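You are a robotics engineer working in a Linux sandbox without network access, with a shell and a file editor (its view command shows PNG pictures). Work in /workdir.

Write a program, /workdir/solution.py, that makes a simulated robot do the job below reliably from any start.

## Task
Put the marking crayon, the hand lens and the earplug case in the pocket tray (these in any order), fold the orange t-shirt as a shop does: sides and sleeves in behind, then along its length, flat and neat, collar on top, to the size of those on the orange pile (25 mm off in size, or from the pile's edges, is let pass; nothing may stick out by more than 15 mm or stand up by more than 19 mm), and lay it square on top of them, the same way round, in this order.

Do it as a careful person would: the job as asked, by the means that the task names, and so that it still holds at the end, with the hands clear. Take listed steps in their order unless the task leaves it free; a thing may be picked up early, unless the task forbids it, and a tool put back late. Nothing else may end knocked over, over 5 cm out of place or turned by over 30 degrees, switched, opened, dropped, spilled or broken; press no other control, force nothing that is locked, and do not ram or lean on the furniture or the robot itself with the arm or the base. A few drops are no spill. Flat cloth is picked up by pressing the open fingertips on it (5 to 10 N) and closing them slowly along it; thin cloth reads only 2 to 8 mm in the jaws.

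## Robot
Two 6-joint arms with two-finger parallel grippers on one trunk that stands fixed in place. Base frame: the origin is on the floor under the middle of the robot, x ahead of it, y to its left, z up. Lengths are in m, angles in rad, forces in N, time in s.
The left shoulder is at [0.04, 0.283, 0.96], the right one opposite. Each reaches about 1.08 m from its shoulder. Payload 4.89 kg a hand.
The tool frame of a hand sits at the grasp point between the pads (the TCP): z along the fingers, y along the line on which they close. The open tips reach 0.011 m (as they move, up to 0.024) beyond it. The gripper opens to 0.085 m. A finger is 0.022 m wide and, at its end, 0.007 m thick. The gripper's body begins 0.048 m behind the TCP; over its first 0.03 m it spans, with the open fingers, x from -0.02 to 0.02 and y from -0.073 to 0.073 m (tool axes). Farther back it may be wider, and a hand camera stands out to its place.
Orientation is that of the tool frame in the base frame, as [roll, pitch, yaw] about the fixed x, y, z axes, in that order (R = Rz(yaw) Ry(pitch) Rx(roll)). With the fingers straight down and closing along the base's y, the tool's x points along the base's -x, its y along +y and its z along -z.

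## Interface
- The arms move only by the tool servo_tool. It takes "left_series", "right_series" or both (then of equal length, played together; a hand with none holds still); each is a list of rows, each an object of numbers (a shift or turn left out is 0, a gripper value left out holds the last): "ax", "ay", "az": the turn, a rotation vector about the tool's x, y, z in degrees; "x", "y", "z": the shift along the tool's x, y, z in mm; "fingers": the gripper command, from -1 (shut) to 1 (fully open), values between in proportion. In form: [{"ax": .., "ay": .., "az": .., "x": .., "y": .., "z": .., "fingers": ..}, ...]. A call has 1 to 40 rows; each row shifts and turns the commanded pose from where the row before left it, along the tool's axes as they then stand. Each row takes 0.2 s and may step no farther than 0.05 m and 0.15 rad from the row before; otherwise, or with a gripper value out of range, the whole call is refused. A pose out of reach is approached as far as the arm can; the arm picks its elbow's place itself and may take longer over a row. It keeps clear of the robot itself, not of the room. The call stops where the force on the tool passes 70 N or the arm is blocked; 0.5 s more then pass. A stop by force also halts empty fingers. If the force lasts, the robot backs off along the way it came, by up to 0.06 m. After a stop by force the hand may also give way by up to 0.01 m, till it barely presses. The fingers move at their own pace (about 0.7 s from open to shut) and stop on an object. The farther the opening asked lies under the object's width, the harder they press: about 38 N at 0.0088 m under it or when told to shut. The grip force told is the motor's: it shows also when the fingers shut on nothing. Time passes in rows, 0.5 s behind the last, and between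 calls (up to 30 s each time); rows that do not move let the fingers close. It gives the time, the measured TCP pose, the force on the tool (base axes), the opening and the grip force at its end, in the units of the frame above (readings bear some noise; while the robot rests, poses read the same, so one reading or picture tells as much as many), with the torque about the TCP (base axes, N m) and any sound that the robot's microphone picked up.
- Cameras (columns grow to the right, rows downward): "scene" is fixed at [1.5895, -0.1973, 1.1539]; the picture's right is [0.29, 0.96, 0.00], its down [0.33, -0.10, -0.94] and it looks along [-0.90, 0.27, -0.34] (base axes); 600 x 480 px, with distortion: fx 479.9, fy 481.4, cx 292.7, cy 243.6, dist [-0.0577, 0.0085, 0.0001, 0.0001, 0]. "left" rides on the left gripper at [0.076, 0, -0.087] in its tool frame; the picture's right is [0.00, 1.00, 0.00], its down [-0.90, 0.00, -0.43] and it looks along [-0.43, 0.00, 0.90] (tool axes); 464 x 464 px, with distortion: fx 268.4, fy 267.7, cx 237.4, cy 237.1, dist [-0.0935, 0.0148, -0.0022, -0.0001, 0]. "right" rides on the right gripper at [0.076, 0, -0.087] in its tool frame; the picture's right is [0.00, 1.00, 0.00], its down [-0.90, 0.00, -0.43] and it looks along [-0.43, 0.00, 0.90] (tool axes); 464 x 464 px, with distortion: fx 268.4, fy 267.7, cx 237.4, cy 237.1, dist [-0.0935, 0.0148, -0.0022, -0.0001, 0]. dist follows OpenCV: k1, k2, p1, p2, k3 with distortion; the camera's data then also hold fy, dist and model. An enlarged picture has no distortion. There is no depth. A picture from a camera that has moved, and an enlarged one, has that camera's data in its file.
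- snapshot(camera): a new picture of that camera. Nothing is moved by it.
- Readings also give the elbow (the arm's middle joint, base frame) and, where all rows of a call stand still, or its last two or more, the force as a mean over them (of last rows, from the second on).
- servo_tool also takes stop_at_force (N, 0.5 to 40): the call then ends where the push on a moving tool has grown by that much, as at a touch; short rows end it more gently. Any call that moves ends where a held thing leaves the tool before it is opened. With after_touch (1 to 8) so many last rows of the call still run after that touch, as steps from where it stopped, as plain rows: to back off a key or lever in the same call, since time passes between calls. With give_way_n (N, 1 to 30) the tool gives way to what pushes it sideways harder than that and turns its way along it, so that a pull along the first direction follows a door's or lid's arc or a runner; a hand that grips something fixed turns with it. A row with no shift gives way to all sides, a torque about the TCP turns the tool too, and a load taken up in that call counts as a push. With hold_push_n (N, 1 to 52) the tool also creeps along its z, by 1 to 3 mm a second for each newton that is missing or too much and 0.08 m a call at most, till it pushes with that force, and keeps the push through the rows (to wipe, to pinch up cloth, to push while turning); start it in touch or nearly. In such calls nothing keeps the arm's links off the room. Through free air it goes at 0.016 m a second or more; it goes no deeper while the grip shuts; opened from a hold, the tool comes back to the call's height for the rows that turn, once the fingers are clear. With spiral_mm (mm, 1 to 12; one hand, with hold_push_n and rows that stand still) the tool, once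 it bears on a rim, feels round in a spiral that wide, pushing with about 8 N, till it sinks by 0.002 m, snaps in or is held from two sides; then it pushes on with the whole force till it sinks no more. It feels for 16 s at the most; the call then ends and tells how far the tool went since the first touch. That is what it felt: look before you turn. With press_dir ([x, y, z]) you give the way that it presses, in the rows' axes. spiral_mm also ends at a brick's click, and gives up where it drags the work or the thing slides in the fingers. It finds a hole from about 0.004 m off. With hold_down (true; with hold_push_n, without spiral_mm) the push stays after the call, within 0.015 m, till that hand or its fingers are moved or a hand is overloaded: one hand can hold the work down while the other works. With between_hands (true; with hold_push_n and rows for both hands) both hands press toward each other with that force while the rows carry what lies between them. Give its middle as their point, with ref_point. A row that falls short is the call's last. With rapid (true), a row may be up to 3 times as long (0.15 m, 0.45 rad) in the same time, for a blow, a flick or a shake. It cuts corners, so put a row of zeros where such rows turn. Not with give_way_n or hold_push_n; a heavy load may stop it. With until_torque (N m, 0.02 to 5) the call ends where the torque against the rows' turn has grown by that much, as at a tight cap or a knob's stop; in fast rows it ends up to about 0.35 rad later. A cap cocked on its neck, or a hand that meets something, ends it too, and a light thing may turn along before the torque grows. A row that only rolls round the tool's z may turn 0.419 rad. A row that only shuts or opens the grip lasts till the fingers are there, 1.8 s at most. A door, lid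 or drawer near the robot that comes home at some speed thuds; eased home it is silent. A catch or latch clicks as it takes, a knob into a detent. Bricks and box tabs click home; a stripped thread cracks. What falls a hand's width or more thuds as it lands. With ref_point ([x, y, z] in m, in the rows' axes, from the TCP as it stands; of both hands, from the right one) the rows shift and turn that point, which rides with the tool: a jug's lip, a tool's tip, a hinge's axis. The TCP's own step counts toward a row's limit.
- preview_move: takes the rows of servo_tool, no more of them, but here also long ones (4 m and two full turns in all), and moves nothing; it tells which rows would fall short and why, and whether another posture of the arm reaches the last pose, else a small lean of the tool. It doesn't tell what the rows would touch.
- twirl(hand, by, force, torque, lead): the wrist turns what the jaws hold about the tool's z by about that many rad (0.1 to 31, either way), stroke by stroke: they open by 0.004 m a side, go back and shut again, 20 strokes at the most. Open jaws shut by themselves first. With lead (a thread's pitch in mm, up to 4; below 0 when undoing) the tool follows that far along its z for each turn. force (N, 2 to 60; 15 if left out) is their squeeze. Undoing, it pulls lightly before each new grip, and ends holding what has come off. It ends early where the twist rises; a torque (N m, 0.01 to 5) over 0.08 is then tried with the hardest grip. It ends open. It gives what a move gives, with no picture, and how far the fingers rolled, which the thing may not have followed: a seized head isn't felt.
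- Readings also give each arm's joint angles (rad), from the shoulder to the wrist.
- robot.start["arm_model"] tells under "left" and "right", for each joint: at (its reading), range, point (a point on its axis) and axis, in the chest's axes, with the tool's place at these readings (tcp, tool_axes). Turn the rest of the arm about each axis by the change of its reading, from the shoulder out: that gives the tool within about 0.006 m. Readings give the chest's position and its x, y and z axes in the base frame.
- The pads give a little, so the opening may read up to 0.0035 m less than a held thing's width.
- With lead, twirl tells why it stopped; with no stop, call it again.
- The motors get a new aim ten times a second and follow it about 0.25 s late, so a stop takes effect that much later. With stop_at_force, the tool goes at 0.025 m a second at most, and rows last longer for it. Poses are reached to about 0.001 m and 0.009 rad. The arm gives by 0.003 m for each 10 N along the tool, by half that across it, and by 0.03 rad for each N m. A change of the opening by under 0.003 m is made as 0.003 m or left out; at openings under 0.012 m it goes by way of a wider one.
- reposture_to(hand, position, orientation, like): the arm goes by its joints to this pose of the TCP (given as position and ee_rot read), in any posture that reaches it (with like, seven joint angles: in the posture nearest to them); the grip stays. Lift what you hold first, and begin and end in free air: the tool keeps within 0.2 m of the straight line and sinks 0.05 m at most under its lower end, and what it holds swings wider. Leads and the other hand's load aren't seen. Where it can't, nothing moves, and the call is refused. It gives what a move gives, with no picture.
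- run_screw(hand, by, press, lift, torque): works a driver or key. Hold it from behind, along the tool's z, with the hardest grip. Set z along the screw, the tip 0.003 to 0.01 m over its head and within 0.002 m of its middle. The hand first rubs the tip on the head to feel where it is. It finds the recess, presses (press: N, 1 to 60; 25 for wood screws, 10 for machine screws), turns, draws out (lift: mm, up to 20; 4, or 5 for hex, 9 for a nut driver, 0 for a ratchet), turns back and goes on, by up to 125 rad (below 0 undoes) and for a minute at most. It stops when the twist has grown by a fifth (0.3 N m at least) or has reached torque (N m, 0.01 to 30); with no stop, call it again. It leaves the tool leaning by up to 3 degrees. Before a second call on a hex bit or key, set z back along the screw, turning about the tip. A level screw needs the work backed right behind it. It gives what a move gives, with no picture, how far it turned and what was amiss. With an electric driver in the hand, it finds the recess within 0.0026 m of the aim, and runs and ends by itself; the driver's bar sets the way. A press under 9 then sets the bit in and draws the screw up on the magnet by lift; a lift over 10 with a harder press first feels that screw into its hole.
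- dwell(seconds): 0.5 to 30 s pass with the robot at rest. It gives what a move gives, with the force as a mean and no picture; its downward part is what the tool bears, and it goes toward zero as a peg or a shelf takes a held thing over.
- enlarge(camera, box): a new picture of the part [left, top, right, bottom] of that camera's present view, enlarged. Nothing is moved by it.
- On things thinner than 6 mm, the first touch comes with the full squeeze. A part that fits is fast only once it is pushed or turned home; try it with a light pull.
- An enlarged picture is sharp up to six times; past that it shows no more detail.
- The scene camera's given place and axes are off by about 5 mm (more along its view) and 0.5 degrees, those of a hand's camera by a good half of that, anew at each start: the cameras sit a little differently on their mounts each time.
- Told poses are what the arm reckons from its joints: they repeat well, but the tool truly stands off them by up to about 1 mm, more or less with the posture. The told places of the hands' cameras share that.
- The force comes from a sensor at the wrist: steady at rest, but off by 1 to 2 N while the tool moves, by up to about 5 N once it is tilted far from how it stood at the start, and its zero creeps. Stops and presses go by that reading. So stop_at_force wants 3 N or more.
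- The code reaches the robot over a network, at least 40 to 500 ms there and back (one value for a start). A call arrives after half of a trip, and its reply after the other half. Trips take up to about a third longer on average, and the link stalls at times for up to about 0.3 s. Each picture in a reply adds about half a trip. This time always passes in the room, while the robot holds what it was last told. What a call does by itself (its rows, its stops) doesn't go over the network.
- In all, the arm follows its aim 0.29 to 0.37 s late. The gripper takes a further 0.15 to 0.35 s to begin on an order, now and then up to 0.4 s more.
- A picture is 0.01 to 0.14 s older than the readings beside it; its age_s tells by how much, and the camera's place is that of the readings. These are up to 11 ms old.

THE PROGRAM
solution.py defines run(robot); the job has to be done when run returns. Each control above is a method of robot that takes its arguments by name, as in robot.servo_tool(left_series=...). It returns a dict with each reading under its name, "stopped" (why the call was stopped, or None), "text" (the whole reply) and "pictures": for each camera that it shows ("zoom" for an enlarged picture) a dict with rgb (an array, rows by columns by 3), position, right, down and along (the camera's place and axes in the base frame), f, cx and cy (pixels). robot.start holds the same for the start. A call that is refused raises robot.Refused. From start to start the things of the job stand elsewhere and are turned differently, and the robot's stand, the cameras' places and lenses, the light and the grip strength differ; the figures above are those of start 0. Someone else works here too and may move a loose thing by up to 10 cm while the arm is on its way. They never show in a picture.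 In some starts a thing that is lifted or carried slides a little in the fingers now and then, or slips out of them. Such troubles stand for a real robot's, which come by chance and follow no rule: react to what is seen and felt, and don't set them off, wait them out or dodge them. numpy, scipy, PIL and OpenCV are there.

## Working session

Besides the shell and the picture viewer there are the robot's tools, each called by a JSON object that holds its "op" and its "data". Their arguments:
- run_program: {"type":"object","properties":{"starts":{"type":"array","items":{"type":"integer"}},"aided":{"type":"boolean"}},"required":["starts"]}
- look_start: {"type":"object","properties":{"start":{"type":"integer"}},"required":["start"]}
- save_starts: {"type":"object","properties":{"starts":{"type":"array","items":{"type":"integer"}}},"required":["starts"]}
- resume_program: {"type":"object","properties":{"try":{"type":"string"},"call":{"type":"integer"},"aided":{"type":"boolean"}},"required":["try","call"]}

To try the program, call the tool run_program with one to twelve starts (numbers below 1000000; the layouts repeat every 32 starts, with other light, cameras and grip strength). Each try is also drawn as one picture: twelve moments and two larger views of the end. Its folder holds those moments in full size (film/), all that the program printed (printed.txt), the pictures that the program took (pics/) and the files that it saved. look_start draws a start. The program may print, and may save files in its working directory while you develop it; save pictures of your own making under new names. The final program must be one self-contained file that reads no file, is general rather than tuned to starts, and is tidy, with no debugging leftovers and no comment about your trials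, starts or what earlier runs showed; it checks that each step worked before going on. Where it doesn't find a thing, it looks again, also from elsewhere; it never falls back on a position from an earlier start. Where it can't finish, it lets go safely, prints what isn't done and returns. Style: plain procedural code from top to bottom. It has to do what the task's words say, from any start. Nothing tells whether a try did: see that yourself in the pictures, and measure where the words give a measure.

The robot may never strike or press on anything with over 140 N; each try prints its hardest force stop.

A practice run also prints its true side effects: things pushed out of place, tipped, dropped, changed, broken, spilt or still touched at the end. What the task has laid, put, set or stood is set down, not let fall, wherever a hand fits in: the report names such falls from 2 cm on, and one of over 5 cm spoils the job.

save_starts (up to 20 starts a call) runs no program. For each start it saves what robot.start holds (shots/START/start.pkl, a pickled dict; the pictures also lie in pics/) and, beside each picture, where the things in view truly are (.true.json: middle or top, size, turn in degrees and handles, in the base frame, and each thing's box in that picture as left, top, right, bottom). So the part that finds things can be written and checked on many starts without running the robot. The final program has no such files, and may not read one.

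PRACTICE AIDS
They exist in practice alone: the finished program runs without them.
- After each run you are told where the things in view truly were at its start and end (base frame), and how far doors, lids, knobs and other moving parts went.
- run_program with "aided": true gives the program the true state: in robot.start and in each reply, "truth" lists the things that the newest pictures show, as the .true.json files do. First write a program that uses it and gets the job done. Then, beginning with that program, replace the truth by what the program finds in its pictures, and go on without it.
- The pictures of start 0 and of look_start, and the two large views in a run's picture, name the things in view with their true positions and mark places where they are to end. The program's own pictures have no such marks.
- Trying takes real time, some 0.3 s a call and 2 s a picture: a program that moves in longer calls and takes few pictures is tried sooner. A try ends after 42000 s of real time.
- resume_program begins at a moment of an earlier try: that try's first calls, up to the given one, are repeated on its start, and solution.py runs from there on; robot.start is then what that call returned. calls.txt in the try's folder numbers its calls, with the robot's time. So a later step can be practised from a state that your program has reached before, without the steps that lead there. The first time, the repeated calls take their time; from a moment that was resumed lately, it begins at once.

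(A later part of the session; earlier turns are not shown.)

```bash
cd /workdir && sed -n 290,540p src/d_cloth.py; cat src/e_run.py
```

```text
    return abs(way - 90) < 22 and 0.02 < min(flaps) and max(flaps) < 0.16


def open_side(shirt):
    """The far fold (heading of its normal, offset), the body's widths from it, and the points of the open sleeve."""
    points = shirt["points"]
    top, hem = points[:, 1].min(), points[:, 1].max()
    way, far = edge_line(points, 0, top + 0.08, hem - 0.04)
    depth = far - points @ unit(way)
    widths = np.array([depth[np.abs(hem - back - points[:, 1]) < 0.02].max(initial=0) for back in (0.05, 0.15, 0.25, 0.33)])
    return way, far, widths, points[(depth > widths.max() + 0.012) & (points[:, 1] < top + 0.3)]


def has_one_side_in(shirt):
    widths, sleeve = open_side(shirt)[2:]
    log("one side?", shirt["ink"] is None, widths, len(sleeve))  #DBG
    return shirt["ink"] is None and 0.31 < widths.min() and widths.max() < 0.41 and np.ptp(widths) < 0.055 and len(sleeve) > 400


def strip_of(shirt):
    """The shirt with its sides in, as a rectangle from collar to hem, and how far its sides stray from that."""
    points = shirt["points"]
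    low, high = points[:, 1].min() + 0.07, points[:, 1].max() - 0.03
    near, far = edge_line(points, 180, -high, -low), edge_line(points, 0, low, high)
    way = (near[0] - 180 + far[0]) / 2 + 90
    along, across = turned(points, -way).T
    slices = [across[np.abs(along - place) < 0.01] for place in np.arange(along.min() + 0.05, along.max() - 0.02, 0.02)]
    sides = np.array([(part.min(), part.max()) for part in slices if len(part)])
    typical = np.median(sides, 0)
    off_middle = np.abs(across - typical.mean())
    ends = along[off_middle < 0.095].min(), along[off_middle < 0.035].max()
    strip = dict(centre=turned([np.mean(ends), typical.mean()], way), heading=way, length=ends[1] - ends[0],
                 width=typical[1] - typical[0], stray=np.abs(sides - typical).max(), points=points)
    log("strip", {k: np.round(v, 3).tolist() for k, v in strip.items() if k != "points"}, np.round((sides - typical) * 1000).astype(int).T.tolist())  #DBG
    return strip


def is_folded(shirt, shortest, longest):
    strip = strip_of(shirt)
    return shortest < strip["length"] < longest and abs(strip["width"] - state["size"][1]) < 0.04 and strip["stray"] < 0.03


def end_spots(strip, end, inset):
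    """The far and the near corner of the strip's collar end (0) or other end (1), this far inside it."""
    across = strip["heading"] - 90
    middle = strip["centre"] @ unit(across)
    return [ends_of(strip["points"], across, middle + side * (strip["width"] / 2 - 0.026), inset)[end] for side in (1, -1)]


def progress_of(shirt, last):
    """How many steps of the fold the shirt shows: one more than before, as many as before, or none."""
    tests = {1: lies_face_up, 2: has_one_side_in,
             3: lambda seen: is_folded(seen, 0.54, 0.72), 4: lambda seen: is_folded(seen, 0.28, 0.44)}
    for done in (last + 1, last):
        try:
            if done in tests and tests[done](shirt):
                return done
        except Trouble:
            continue
    return 0


# ---------------------------------------------------------------- folding


def heap_grips(points):
    """The heap's long axis, the hem corner at its left end, and a spot on the shoulder at its right end."""
    middle = points.mean(0)
    axis = heading(np.linalg.svd(points - middle, full_matrices=False)[2][0]) % 180
    local = turned(points - middle, -axis)
    along = local[:, 0].min() + V["d"]
    flank = local[np.abs(local[:, 0] - along) < 0.006, 1].max()
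    reach = local @ unit(-35)
    return axis, middle + turned(local[reach > reach.max() - 0.025].mean(0), axis), middle + turned([along, flank - V["w"]], axis)


def spread(shirt):
    """Lifts the shirt by both ends of one side, lets it hang free, and draws it flat over the table's edge."""
    points, edge = shirt["points"], state["edge"]
    if shirt["area"] < 0.13:
        axis, corner, shoulder = heap_grips(points)
        hold = take_line((corner, shoulder), (axis - 180, axis + V["yaw"]), (0.03, V["gap"]), (0.003, V["h"]), press=0)
        hold["twist"] = [-180.0, V["yaw"]]
    else:
        spots = [points[np.argmax(points @ unit(way))] - 0.025 * unit(way) for way in (135, 245)]
        hold = take_line(spots, (-90, 90), (0.045, 0.045))
    lifted, half = hold["stage"].copy(), max(hold["stage"][3], 0.265) if shirt["area"] < 0.13 else hold["stage"][3]
    lifted[2] += 0.13
    y = state["hem"] - SHIRT_LENGTH / 2
    carry(hold, [lifted, stage((edge + 0.04, y), 0.5, half - 0.01), stage((edge - 0.13, y), 0.46, half)], 0.048)
    pull_taut(hold, 0.63)
    film(state["tag"] + "hang")  #DBG
    draw_over_edge(hold, edge + 0.385, V["tilt"], V["sweep"])
    let_go((0.015, 0.0))


def free_shoulder(spot, way, tuck):
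    """Lifts the shirt by a spot below a shoulder that is tucked under, till that hangs free, and lays it out."""
    pose, hang = pinch_pose("right", spot, way, 0.05), 2 * tuck + 0.03
    travel({"left": parking("left")})
    pinch({"right": pose}, {"right": 0.05}, 9)
    path = ((0.01, hang + 0.04), (-0.02, hang - 0.01), (hang - 0.05, 0.015))
    move({"right": [leaned("right", shifted(pose, along * unit(way), up)) for along, up in path]}, 0.035)
    let_go(hands=["right"])


def fold_first_side(shirt):
    """Hangs the shirt from its near fold line, so that this side falls behind, and draws it flat, face down."""
    way, offset = first_fold_line(shirt)
    shoulder = ends_of(shirt["points"], way + 90, offset, 0.0)[1]
    tuck = PRINT_TO_SHOULDER - np.percentile(shirt["ink"] @ unit(way), 99) + shoulder @ unit(way)
    log("first", way, offset, "tuck", tuck)  #DBG
    if tuck > 0.02:
        free_shoulder(shoulder + (tuck + 0.03) * unit(way), way, tuck)
        state["tag"] += "free"  #DBG
        shirt = look_at_shirt(state["hem"] - SHIRT_LENGTH / 2)
    hold = take_line(ends_of(shirt["points"], way + 90, offset, 0.018), (way - 180, way), (0.05, 0.05))
    x, half, edge = hold["stage"][0], hold["stage"][3], state["edge"]
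    y = state["hem"] - 0.018 - half
    carry(hold, [stage((x + 0.05, y), 0.15, half), stage((x + 0.05, y), 0.42, half), stage((edge - 0.12, y), 0.48, half + 0.008)], 0.048)
    pull_taut(hold, 0.6)
    film("Bhang")  #DBG
    draw_over_edge(hold, min(edge + 0.49, 1.075))
    let_go((0.02, 0.0), 0.004)


def fold_second_side(shirt):
    """Takes the open side by its hem corner and its cuff, draws the shirt to the table's edge and folds that side over."""
    edge, gap = state["edge"], 0.036
    way, far, widths, sleeve = open_side(shirt)
    corner = ends_of(shirt["points"], way, far - widths[0] + 0.015, 0.02)[1]
    upper, lower = [sleeve[np.argmax(sleeve @ unit(way + angle))] for angle in (195, 100)]
    cuff = upper + V["share"] * (lower - upper) + 0.024 * unit(heading(lower - upper) - 90)
    if cuff[0] < edge + 0.028:
        cuff = ends_of(sleeve, 0, edge + 0.028, 0.026)[0]
    local = turned([corner, cuff], -way)
    radii = far - (state["size"][1] - 0.01) - local[:, 0] - gap / 2
    ys = local[:, 1] - local[0, 1] + corner[1]
    log("second", way, far, upper, lower, radii)  #DBG
    hold = take_line((corner, cuff), (way - 90, way + 90), (gap, gap))

    def arc(angle):
        c, s = unit(angle)
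        return stage_between(*[(edge + 0.017 - radius * c, y, 0.016 + 0.75 * radius * s) for radius, y in zip(radii, ys)])

    carry(hold, [arc(0)], 0.025)
    carry(hold, [arc(angle) for angle in range(12, 181, 12)])
    film("Claid")  #DBG
    let_go((0.02, 0.0))


def fold_length(shirt):
    """Takes the hem, draws the strip to where both hands reach its collar, and folds the hem over onto the shoulders."""
    strip = strip_of(shirt)
    length, way, gap = state["size"][0] + V["longer"], strip["heading"], 0.055
    hold = take_line(end_spots(strip, 1, 0.016), (way - 90, way - 90), (gap, gap), leans=((0, 0), 30 * unit(way - 90)), press=10)
    start, half, direction = hold["stage"][:2], hold["stage"][3] + 0.001, hold["stage"][4]

    def at(along, height, apart=0.0):
        return stage(start + along * unit(way), height, half, direction, leans=apart * np.array([0, -12, -8, 30]))

    free = strip["length"] - 0.016 - gap / 2 - length
    collar, lift = min(tray_side() - 0.04 - length, -0.12) - start[1], 0.22 - start[1]
    carry(hold, [at(-0.04, 0.14, 0.6), at(lift, strip["length"] + 0.07 - lift + collar, 1)], 0.035)
    film("Dlift")  #DBG
    carry(hold, [at(collar + length - 0.03, free, 1), at(collar + 0.17, 0.17)], 0.035)
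    state["tag"] = "Dlook"  #DBG
    view = top_view([picture("right")], 0.008)
    along, across = np.moveaxis(turned(view["xy"] - start, -way), -1, 0)
    middle = (strip["centre"] - start) @ unit(way + 90)
    part = coloured(view, "orange") & (np.abs(along - collar) < 0.14) & (np.abs(across - middle) < 0.095)
    found = blobs(view, opened(view, part & ~hidden_by(view, state["pile"], PILE_HEIGHT, 0.01), 0.006), 0.002)
    log("collar", collar, along[found[0]].min() if found else None, start)  #DBG
    if found:
        collar = along[found[0]].min()
    end = collar + length - free + 0.02
    carry(hold, [at(end + 0.04, 0.08), at(end, 0.026)], 0.03)
    film("Dlaid")  #DBG
    let_go(-0.02 * unit(way))


def bring_pile(packet):
    """Slides the pile beside the folded shirt, where both hands reach over it."""
    look_at_pile(state["pile"]["centre"], packet)
    pile = state["pile"]
    y = packet["points"][:, 1].min() - 0.04 - (pile_side() - pile["centre"][1])
    for x in np.arange(min(state["edge"] + 0.2, pile["centre"][0]), state["edge"] + 0.09, -0.01):
        corner = np.array([x, y]) + turned([pile["length"] / 2 - 0.03, pile["width"] / 2 - 0.026], pile["heading"])
        if tips_at("left", corner, PILE_HEIGHT + 0.01, pile["heading"] - 90, 30 * unit(pile["heading"] - 90), most=4) is not None:
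            break
    draw_pile(np.array([x, y]), packet)


def stack(shirt):
    """Takes the folded shirt by shoulders and hem, turns it in the air, and lays it face up on the pile."""
    packet = strip_of(shirt)
    bring_pile(packet)
    state["tag"] = "P"  #DBG
    packet = strip_of(look_at_shirt(packet["centre"][1], 0.012))
    way, gap, pile = packet["heading"], V["egap"], state["pile"]
    far, near = end_spots(packet, 0, gap / 2 - 0.002)
    hang = (spot_of(packet, packet["length"] / 2) - np.mean([far, near], 0)) @ unit(way) - gap / 2
    tip = 5 * unit(way)
    hold = take_line((near, far), (way - 90, way - 90), (gap, gap), (0.008, 0.008), (tip + 30 * unit(way - 90), tip), 10)
    start, half, direction = hold["stage"][:2], hold["stage"][3] + 0.001, hold["stage"][4]
    square = pile["heading"] + direction - way

    def over_table(along, height):
        return stage(start + along * unit(way), height, half, direction, leans=(-4, -16, 0, 0))

    def over_pile(along, height):
        return stage(spot_of(pile, along + 0.006 - packet["length"] / 2), PILE_HEIGHT + height, half, square)

    log("hang", hang, packet["length"])  #DBG
    carry(hold, [over_table(0.04, 0.14), over_table(0.1, hang + 0.1)], 0.035)
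    film("Elift")  #DBG
    carry(hold, [over_pile(-0.025, hang + 0.06)], 0.03)
    film("Ehang")  #DBG
    carry(hold, [over_pile(-0.02, hang - 0.025), over_pile(hang - 0.09, 0.11), over_pile(hang - 0.03, 0.05), over_pile(hang - 0.003, V["eh"])], 0.028)
    film("Elaid")  #DBG
    let_go(V["ewipe"] * unit(pile["heading"]), 0.004)
    state["pile_height"] = PILE_HEIGHT + 0.015


def fold_shirt():
    """Works through the steps of the fold. After each, the shirt as it then lies decides what comes next."""
    steps, done = (spread, fold_first_side, fold_second_side, fold_length, stack), -1
    y = (pile_side() + tray_side()) / 2
    for _ in range(9):
        state["tag"] = "HABCDD"[done + 1]; state["tag"] += "r" * sum(t == state["tag"] for t in state.setdefault("tags", [])); state["tags"].append(state["tag"][0])  #DBG
        shirt = look_at_shirt(y)
        done = progress_of(shirt, done)
        log("STEP", done, "area", shirt["area"])  #DBG
        if time.time() - state["t0"] > V["cap"] + 900 * done: break  #DBG
        state["tag"] = "ABCDE"[done]  #DBG
        try:
            steps[done](shirt)
            if steps[done] is stack:
                return
        except Trouble as trouble:
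            print("Trying again:", trouble)
            log("TROUBLE", trouble, st()); film("T%d" % state["n"])  #DBG
            lay_down()
        y = 0.06 if done >= 3 else state["hem"] - SHIRT_LENGTH / 2
    raise Trouble("the shirt could not be folded")


# ---------------------------------------------------------------- the job


def check_stack(below):
    """Looks whether the shirt lies print up and square on the pile."""
    view = top_view([look_over(below["centre"], "right")], state["pile_height"], (0.4, 1.16, -1.0, 0.9))
    cv2.imwrite("E.png", np.clip(view["rgb"][..., ::-1] * 170, 0, 255).astype(np.uint8)); film("E")  #DBG
    cloth = opened(view, coloured(view, "orange"), 0.006)
    outside = area_of(view, cloth & ~inside(below, view["xy"], 0.025))
    printed = view["xy"][coloured(view, "purple") & inside(below, view["xy"])]
    log("stack", outside, len(printed), below)  #DBG
    if outside > 0.001 or len(printed) < 200 or (printed.mean(0) - below["centre"]) @ unit(below["heading"]) < -0.03:
        raise Trouble("the shirt does not lie square and face up on the pile")


def stack_shirt():
    make_room()
    fold_shirt()
    state["tag"] = "E"  #DBG
    check_stack(state["pile"])


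def stereo(tag):  #DBG
    state["tag"] = tag; c = state["pile"]["centre"]  #DBG
    for dy in (-0.07, 0.07):  #DBG
        travel({"right": make_pose((c[0] - 0.03, c[1] + dy), 1.08)}); picture("right")  #DBG
def pat():  #DBG
    if state["pile_height"] == PILE_HEIGHT: return  #DBG
    stereo("S1")  #DBG
    if time.time() - state["t0"] > 8000: return  #DBG
    pile = state["pile"]  #DBG
    for a, b in ((-0.15, 0.085), (-0.15, -0.085), (0.11, -0.085), (0.11, 0.085)):  #DBG
        pose = level_tips("right", spot_of(pile, a, b), PILE_HEIGHT + 0.022, pile["heading"], 0.06)  #DBG
        travel({"right": pose}, {"right": 0.06}, 0.87); play({"right": [where("right")] * 5}, hold_push_n=9); log("pat", st())  #DBG
    stereo("S2"); film("S2")  #DBG
def put_back(home):
    """Returns the pile and the tray to where they stood."""
    pat()  #DBG
    state["tag"] = "F"  #DBG
    if np.linalg.norm(state["pile"]["centre"] - home["pile"]["centre"]) > 0.02:
        look_at_pile(state["pile"]["centre"])
        push_pile(home["pile"])
    if np.linalg.norm(state["tray"]["centre"] - home["tray"]["centre"]) > 0.02:
        look_at_tray(state["tray"]["centre"])
        draw_tray(home["tray"]["centre"])
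    view = top_view([look_over(state["pile"]["centre"], "right")], state["pile_height"], (0.4, 1.16, -1.0, 0.9))  #DBG
    cv2.imwrite("F.png", np.clip(view["rgb"][..., ::-1] * 170, 0, 255).astype(np.uint8)); film("F")  #DBG
    if any(np.linalg.norm(state[name]["centre"] - home[name]["centre"]) > 0.045 for name in home):
        raise Trouble("the pile or the tray is not back in its place")


def clear_hands():
    travel({hand: parking(hand) for hand in HANDS}, {hand: FULL_GAP for hand in HANDS})


def attempt(step, *arguments):
    """Runs a part of the job. If it cannot be finished, lets go safely and says so."""
    try:
        step(*arguments)
        return True
    except (Trouble, state["robot"].Refused) as trouble:
        print("Not done:", trouble)
        log("FAIL", trouble, st()); film("X")  #DBG
    except Exception:  #DBG
        import traceback; log("FAIL", traceback.format_exc()[-700:], st()); film("X")  #DBG
    if step is not lay_down:
        attempt(lay_down)
    return False


def run(robot):
    state.update(robot=robot, reply=robot.start, gap={hand: FULL_GAP for hand in HANDS})
    state["aim"] = {hand: measured(hand) for hand in HANDS}
    state["t0"] = time.time(); i = int(os.getcwd().split("start")[-1]) // 32 % 12  #DBG
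    V.update(zip(("d", "w", "h", "gap", "yaw"), [(.108, .030, .020, .04, 0), (.105, .052, .020, .04, 0), (.105, .052, .026, .04, 0), (.105, .060, .020, .04, 0), (.105, .058, .022, .028, 0), (.105, .050, .016, .04, -90)][i % 6]))  #DBG
    V.update(tilt=0.028 * (i // 6), sweep=0.06 * (i // 6), share=(0.15, 0.45)[i % 2], cap=4500, longer=(-0.008, 0.0)[i % 2], egap=(0.07, 0.085)[i % 2], ewipe=(0.05, 0.1)[i // 2 % 2], eh=(0.016, 0.025)[i // 4 % 2])  #DBG
    log(i, V)  #DBG
    if attempt(find_places):
        attempt(stow_items)
        home = dict(pile=state["pile"], tray=state["tray"])
        state["tag"] = "R"  #DBG
        attempt(stack_shirt)
        attempt(put_back, home)
    attempt(clear_hands)
```

```bash
cd /workdir && cat src/c_items.py
```

```text
# ---------------------------------------------------------------- the small things


def find_places():
    """Finds the table's edge, the tray and the pile."""
    state.update(middle=-0.05, tray=None, pile=None, pile_height=PILE_HEIGHT)
    for shift in OTHER_VIEWS:
        pics = look_round(shift, 0.36)
        if shift == OTHER_VIEWS[0]:
            state["edge"] = find_table_edge(pics)
        note_places(pics)
        if state["tray"] and state["pile"]:
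            state["ends"] = (find_table_end(pics[1], corners_of(state["pile"])[:, 1].min() - 0.01, -1),
                             find_table_end(pics[0], corners_of(state["tray"])[:, 1].max() + 0.01, 1))
            state["middle"] = state["tray"]["centre"][1] - 0.43
            state["size"] = state["pile"]["length"], min(state["pile"]["width"], 0.775 * state["pile"]["length"])
            log("places", state["edge"], state["tray"], state["pile"])  #DBG
            return
    raise Trouble("the tray or the pile cannot be found")


def note_places(pics):
    """Takes the places of tray and pile from a look round. Tells whether the tray is in view."""
    tray = find_tray(pics[0])
    state["tray"] = tray or state["tray"]
    state["pile"] = find_pile(pics[1]) or state["pile"]
    return tray is not None


def on_table(view):
    return ((view["x"] > state["edge"] + 0.004) & (view["y"] > state["pile"]["centre"][1] - 0.18)
            & (view["y"] < state["tray"]["centre"][1] + 0.16))


def clutter_in(view, item, others):
    """What a finger must not land on beside an item."""
    mask = coloured(view, "orange") | (coloured(view, "blue") & inside(state["tray"], view["xy"], 0.01))
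    for other in others:
        mask |= inside(other, view["xy"], 0.002)
    return mask & ~inside(item, view["xy"], 0.003)


def grip_for(hand, item, view, others):
    """How the hand can take an item with both fingers clear of everything else, or None."""
    clutter = view["xy"][clutter_in(view, item, others)]
    options = [(0.0, 0, item["width"])]
    if item["length"] < 0.06:
        options.append((0.0, 90, item["length"]))
    options += [(share * item["length"], 0, item["width"]) for share in (0.16, -0.16, 0.3, -0.3)]
    for room in (0.022, 0.014):
        for along, turn, width in options:
            spot, yaw = spot_of(item, along), wrap(item["heading"] + turn, 180)
            fingers = dict(centre=spot, heading=yaw, length=0.022, width=width + room + 0.014)
            if inside(fingers, clutter, 0.003).sum() * view["res"] ** 2 < 1e-5:
                pose = level_tips(hand, spot, 0.004, yaw, width, most=22 if hand == "left" else 34)
                if pose is not None:
                    return dict(pose=pose, width=width, gap=width + room, item=item)
    return None


def holds(hand, grip):
    return abs(gap_of(hand) - grip["width"]) < 0.4 * grip["width"] and reading(hand, "grip_force") > 5


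def pick_up(hand, name, grip, others):
    """Looks at the item from close by and takes it. Returns the grip, or None."""
    travel({OTHER[hand]: parking(OTHER[hand])})
    for _ in range(3):
        travel({hand: leaned(hand, raised(grip["pose"], 0.095))}, {hand: FULL_GAP})
        before = grip["item"]["centre"]
        view = top_view([picture(hand)], 0.011, box_round(before, 0.15), 0.001)
        near = np.linalg.norm(view["xy"] - before, axis=2) < (0.055 if name == "hand lens" else 0.2)
        item = find_item(view, name, on_table(view) & near)
        grip = item and grip_for(hand, item, view, others)
        log("close", hand, name, item, grip and grip["pose"])  #DBG
        if not grip:
            return None
        if np.linalg.norm(item["centre"] - before) < 0.025:
            break
    pose = grip["pose"]
    stopped = (move({hand: [leaned(hand, raised(pose, 0.06)), raised(pose, 0.026)]}, 0.03, {hand: grip["gap"]})
               or move({hand: [pose]}, 0.005, stop_at_force=6))
    if stopped and where(hand)[2] > pose[2] + 0.005:
        if not lies_on_cloth(view, item):
            return None
        move({hand: [raised(where(hand), 0.005)]})
    set_gaps({hand: grip["width"] - 0.009})
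    if holds(hand, grip):
        move({hand: [raised(where(hand), 0.015)]})
    log("picked", st())  #DBG
    if holds(hand, grip):
        return grip
    set_gaps({hand: FULL_GAP})
    return None


def lies_on_cloth(view, item):
    rim = inside(item, view["xy"], 0.02) & ~inside(item, view["xy"], 0.006) & view["seen"]
    return rim.any() and coloured(view, "orange")[rim].mean() > 0.7


def placing_pose(hand, grip, centre, direction, floor):
    """The pose that lays the held item at a spot, its length along the given heading."""
    pose, item = grip["pose"], grip["item"]
    turn = wrap(direction - item["heading"], 180)
    for turn in sorted((turn, turn - 180, turn + 180), key=lambda t: abs(pose[3] + t)):
        xy = centre + turned(pose[:2] - item["centre"], turn)
        place = make_pose(xy, pose[2] + floor, pose[3] + turn, turned(pose[4:], turn))
        if abs(place[3]) <= 125 and reachable(hand, place):
            return place
    return None


def carry_item(hand, grip, place):
    """Takes the held item, low over the cloth, to above its place. Tells whether it is still held."""
    over = [leaned(hand, at_height(pose, grip["pose"][2] + 0.085)) for pose in (where(hand), place)]
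    for _ in range(2):
        if move({hand: over}) and holds(hand, grip):
            over = over[1:]
        else:
            break
    return holds(hand, grip)


def set_down(hand, grip, place):
    if not move({hand: [raised(place, 0.025)]}, 0.03):
        move({hand: [raised(place, -0.002)]}, 0.005, stop_at_force=4)
    log("set down", place[2], st())  #DBG
    set_gaps({hand: grip["width"] + 0.016})
    move({hand: [leaned(hand, raised(where(hand), 0.06))]}, 0.03)


def tray_has_moved(pic):
    tray = state["tray"]
    view = top_view([pic], TRAY_HEIGHT / 2, box_round(tray["centre"], 0.25))
    blue = opened(view, coloured(view, "blue"), 0.006)
    bare = opened(view, view["seen"] & (view["saturation"] < 0.25) & (view["value"] > 0.6), 0.03)
    wrong = (blue & ~inside(tray, view["xy"], 0.018)) | (bare & inside(tray, view["xy"], -0.018))
    log("tray check", area_of(view, wrong))  #DBG
    return area_of(view, wrong) > 0.0015


def put_in_tray(name, grip):
    slot = 0.062 * (list(ITEMS).index(name) - 1)
    for _ in range(3):
        tray = state["tray"]
        centre = tray["centre"] + slot * unit(tray["heading"])
        for lean in (1.0, 0.5, 0.0):
            place = placing_pose("left", dict(grip, pose=grip["pose"] * [1, 1, 1, 1, lean, lean]), centre, tray["heading"] + 90, 0.004)
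            if place is not None:
                break
        else:
            set_down("left", grip, grip["pose"])
            raise Trouble("the tray is out of reach")
        if not carry_item("left", grip, place):
            return
        if not tray_has_moved(picture("left")):
            break
        move({"left": [leaned("left", make_pose(tray["centre"] - [0.06, 0], 1.12, 0, (8, 0)))]})
        state["tray"] = find_tray(picture("left")) or tray
    set_down("left", grip, place)


def hand_over(grip, view, others):
    """Lays what the right hand holds on a free spot that the left hand reaches."""
    clutter = clutter_in(view, grip["item"], others) | ~view["seen"]
    room = ndimage.distance_transform_edt(~clutter) * view["res"]
    left, right = [np.linalg.norm(view["xy"] - [0.06, 0.42 * SIDE[hand]], axis=2) for hand in HANDS]
    cost = (2 * np.maximum(left - 0.9, 0) + 30 * np.maximum(0.055 - room, 0) + 0.5 * view["y"]
            + 9 * ((view["x"] < state["edge"] + 0.05) | (left > 0.985) | (right > 0.88)))
    spot = view["xy"][np.unravel_index(np.argmin(cost), cost.shape)]
    place = placing_pose("right", grip, spot, outward_of("left", spot), 0.0)
    log("relay", spot, place)  #DBG
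    if place is None:
        place = grip["pose"]
    if carry_item("right", grip, place):
        set_down("right", grip, place)


def slide_clear(item, view, others):
    """Slides an item that cannot be gripped where it lies to a freer and nearer spot, with a fingertip on it."""
    hand = "right" if item["centre"][1] < state["middle"] + 0.1 else "left"
    clutter = view["xy"][clutter_in(view, item, others)]

    def merit(step):
        room = [np.linalg.norm(clutter - item["centre"] - share * step, axis=1).min(initial=0.06) for share in (0.4, 1)]
        spot = item["centre"] + step
        reach = np.linalg.norm(spot - [0.06, 0.42 * SIDE[hand]])
        return sum(room) - max(reach - 0.9, 0) - (spot[0] < state["edge"] + 0.05)

    step = max((0.05 * unit(angle) for angle in range(0, 360, 20)), key=merit)
    start = tips_at(hand, item["centre"], 0.06, wrap(outward_of(hand, item["centre"]), 180))
    log("slide", item, step)  #DBG
    travel({OTHER[hand]: parking(OTHER[hand])})
    travel({hand: start}, {hand: 0.0})
    if move({hand: [raised(start, -0.052)]}, 0.005, stop_at_force=3):
        move({hand: [shifted(where(hand), step)]}, 0.008, hold_push_n=4)


def stow_items():
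    """Puts the small things in the tray; what the left hand cannot reach, the right hand brings to it."""
    misses, stowed, last_seen, in_vain = 0, [], {}, []
    for _ in range(22):
        state["tag"] = "I"  #DBG
        pics = look_round(OTHER_VIEWS[misses % len(OTHER_VIEWS)])
        view = top_view(pics, 0.012)
        if note_places(pics):
            stowed = items_in_tray(view)
        if len(stowed) == len(ITEMS):
            return
        area = {name: on_table(view) for name in ITEMS}
        area["hand lens"] &= ~inside(state["tray"], view["xy"], 0.004)
        for spot in in_vain[-2:]:
            area["hand lens"] &= np.linalg.norm(view["xy"] - spot, axis=2) > 0.045
        found = {name: find_item(view, name, area[name]) for name in ITEMS if name not in stowed}
        loose = {name: item for name, item in found.items() if item and not inside(state["tray"], item["centre"], -0.01)}
        log("items", {n: i and (np.round(i["centre"], 3).tolist(), round(i["heading"])) for n, i in found.items()}, stowed, state.get("score"))  #DBG
        if not loose:
            misses, in_vain = misses + 1, []
            continue
        last_seen.update(loose)
        others = {name: [item for other, item in last_seen.items() if other not in [name] + stowed] for name in loose}
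        plans = ((hand, name, grip_for(hand, item, view, others[name])) for hand in HANDS for name, item in loose.items())
        hand, name, grip = next((plan for plan in plans if plan[2]), (None, next(iter(loose)), None))
        if not grip:
            slide_clear(loose[name], view, others[name])
            continue
        grip = pick_up(hand, name, grip, others[name])
        if not grip:
            misses += 1
            in_vain += [loose[name]["centre"]] * (name == "hand lens")
        elif hand == "left":
            put_in_tray(name, grip)
            misses = 0
        else:
            hand_over(grip, view, others[name])
    raise Trouble("not all of the small things could be put in the tray")
```

```bash
cd /workdir && ls runs | grep 014 && cat dev/sheet.py && cat tmp/t10.py && python3 dev/sheet.py 014 tmp/s.png H,A,B,C,D,E 945,1141,768 330 6
```

```text
014_start1006
014_start1052
014_start1085
014_start1098
014_start1141
014_start768
014_start803
014_start838
014_start865
014_start904
014_start945
014_start965
"""python3 dev/sheet.py RUN out.png tag1,tag2,... [starts] [H] [cols]: rows=starts, cols=tags (png = ortho, else scene pkl)"""
import sys,glob,pickle,cv2,numpy as np,os
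run,out,tags=sys.argv[1:4]; tags=tags.split(',')
ds=sorted(glob.glob(f'/workdir/runs/{run}_start*'),key=lambda d:int(d.split('start')[-1]))
if len(sys.argv)>4 and sys.argv[4]!='all': ds=[f'/workdir/runs/{run}_start{s}' for s in sys.argv[4].split(',')]
H=int(sys.argv[5]) if len(sys.argv)>5 else 200
cols=int(sys.argv[6]) if len(sys.argv)>6 else len(tags)
W=int(H*1.4); cells=[]
for d in ds:
    yt=0.38
    try:
        import re
        l=[l for l in open(d+'/log.txt') if ' places ' in l][0]
        yt=float(re.findall(r'array\(\[\s*([-\d.]+)\s*,\s*([-\d.]+)',l)[0][1])
    except Exception: pass
    for t in tags:
        im=np.zeros((H,W,3),np.uint8)
        if os.path.exists(f'{d}/{t}.png'):
            a=cv2.imread(f'{d}/{t}.png')
            if a.shape[:2]==(380,950):
                yc=0.0
                if t[0] in 'EF':
                    m=cv2.inRange(cv2.cvtColor(a,cv2.COLOR_BGR2HSV),(2,110,40),(17,255,255))>0
                    if m.any(): yc=np.median(np.nonzero(m)[1])*0.002-1.0
                c=int(np.clip((yc+1.0)/0.002,217,950-217))
                a=a[25:335,c-217:c+217]
            im=cv2.resize(a,(W,H),interpolation=cv2.INTER_AREA if H<310 else cv2.INTER_CUBIC)
        else:
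            fs=sorted(glob.glob(f'{d}/p*_{t}_scene.pkl'))
            if fs:
                pic=pickle.load(open(fs[-1],'rb'))[0]
                q=np.array([0.72,0.0,0.88])-pic['position']; z=q@pic['along']
                u,v=pic['cx']+pic['f']*(q@pic['right'])/z,pic['cy']+pic['f']*(q@pic['down'])/z
                big=any(k in t for k in ('hang','lift','over'))
                hh=min(235,int(pic['f']*(0.36 if big else 0.27)/z))
                if big: v-=hh*0.3
                a=cv2.getRectSubPix(np.ascontiguousarray(pic['rgb'][:,:,::-1]),(int(hh*2.8),2*hh),(float(u),float(v)))
                im=cv2.resize(a,(W,H),interpolation=cv2.INTER_AREA if H<2*hh else cv2.INTER_CUBIC)
        cv2.putText(im,d.split('start')[-1]+' '+t,(3,13),0,0.45,(0,0,0),3); cv2.putText(im,d.split('start')[-1]+' '+t,(3,13),0,0.45,(0,255,255),1)
        cells.append(im)
while len(cells)%cols: cells.append(cells[0]*0)
cv2.imwrite(out,np.vstack([np.hstack(cells[i:i+cols]) for i in range(0,len(cells),cols)]))
import sys,glob,pickle,re,os,numpy as np,cv2
os.chdir('/workdir/tmp'); open('log.txt','w')
G={}; exec(''.join(open(f'/workdir/src/{f}.py').read() for f in('a_base','b_vision','c_items','d_cloth')),G); G['log']=lambda *a:None
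globals().update(G)
state.update(size=(.362,.28),pile=dict(centre=np.array([.9,-2]),heading=0,length=.3,width=.3),tag='x')
run=sys.argv[1]
def shirt(s,tag,h=.006):
    f=[f for f in sorted(glob.glob(f'/workdir/runs/{run}_start{s}/p*_{tag}_*.pkl')) if 'scene' not in f][-1]
    pic,tr=pickle.load(open(f,'rb'))
    v=top_view([pic],h); L=open(f'/workdir/runs/{run}_start{s}/log.txt').read()
    sh=find_shirt([pic],h); return sh
for a in sys.argv[2:]:
    s,A,B=(a.split(':')+['A','B'])[:3]
    sh=shirt(s,A); P=sh['points']; way,off=first_fold_line(sh); r=rectangle(sh['ink'])
    hem=P[:,1].max(); near=edge_line(P,180,-hem+.06,-hem+.36)[0]-180; far=edge_line(P,0,hem-.4,hem-.06)[0]
    al,ac=turned(P,-way).T; fl=[round(ac[np.abs(al.max()-b-al)<.02].max()-off,3) for b in(.05,.15,.25,.35)]
    tuck=PRINT_TO_SHOULDER-np.percentile(sh['ink']@unit(way),99)+ends_of(P,way+90,off,0)[1]@unit(way)
    print(s,'A hem %.1f ink %.1f len %.3f near %.1f far %.1f'%(way-90,r['heading'],r['length'],near,far),'flaps',np.round(fl,3),'tuck %.3f area %.3f'%(tuck,sh['area']))
    sh=shirt(s,B); P=sh['points']; w,f,wd,sl=open_side(sh); hem=P[:,1].max()
    print('     B far %.1f near %.1f hem %.1f'%(w,edge_line(P,180,-hem+.05,-hem+.36)[0]-180,edge_line(P,90,-f+.1,-f+.34)[0]-90),np.round(wd,3),end='')
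    sh=shirt(s,'C'); st_=strip_of(sh); P=sh['points']; c=st_['centre']; al,ac=turned(P-c,-st_['heading']).T
    print('  C %.1f hem prof'%(st_['heading']-90),[int(1000*(al[np.abs(ac-k)<.008].max()-st_['length']/2)) for k in(.12,.09,.06,0,-.06,-.09,-.12)],'top',[int(1000*(al[np.abs(ac-k)<.008].min()+st_['length']/2)) for k in(.12,.09,.06,0,-.06,-.09,-.12)])
```

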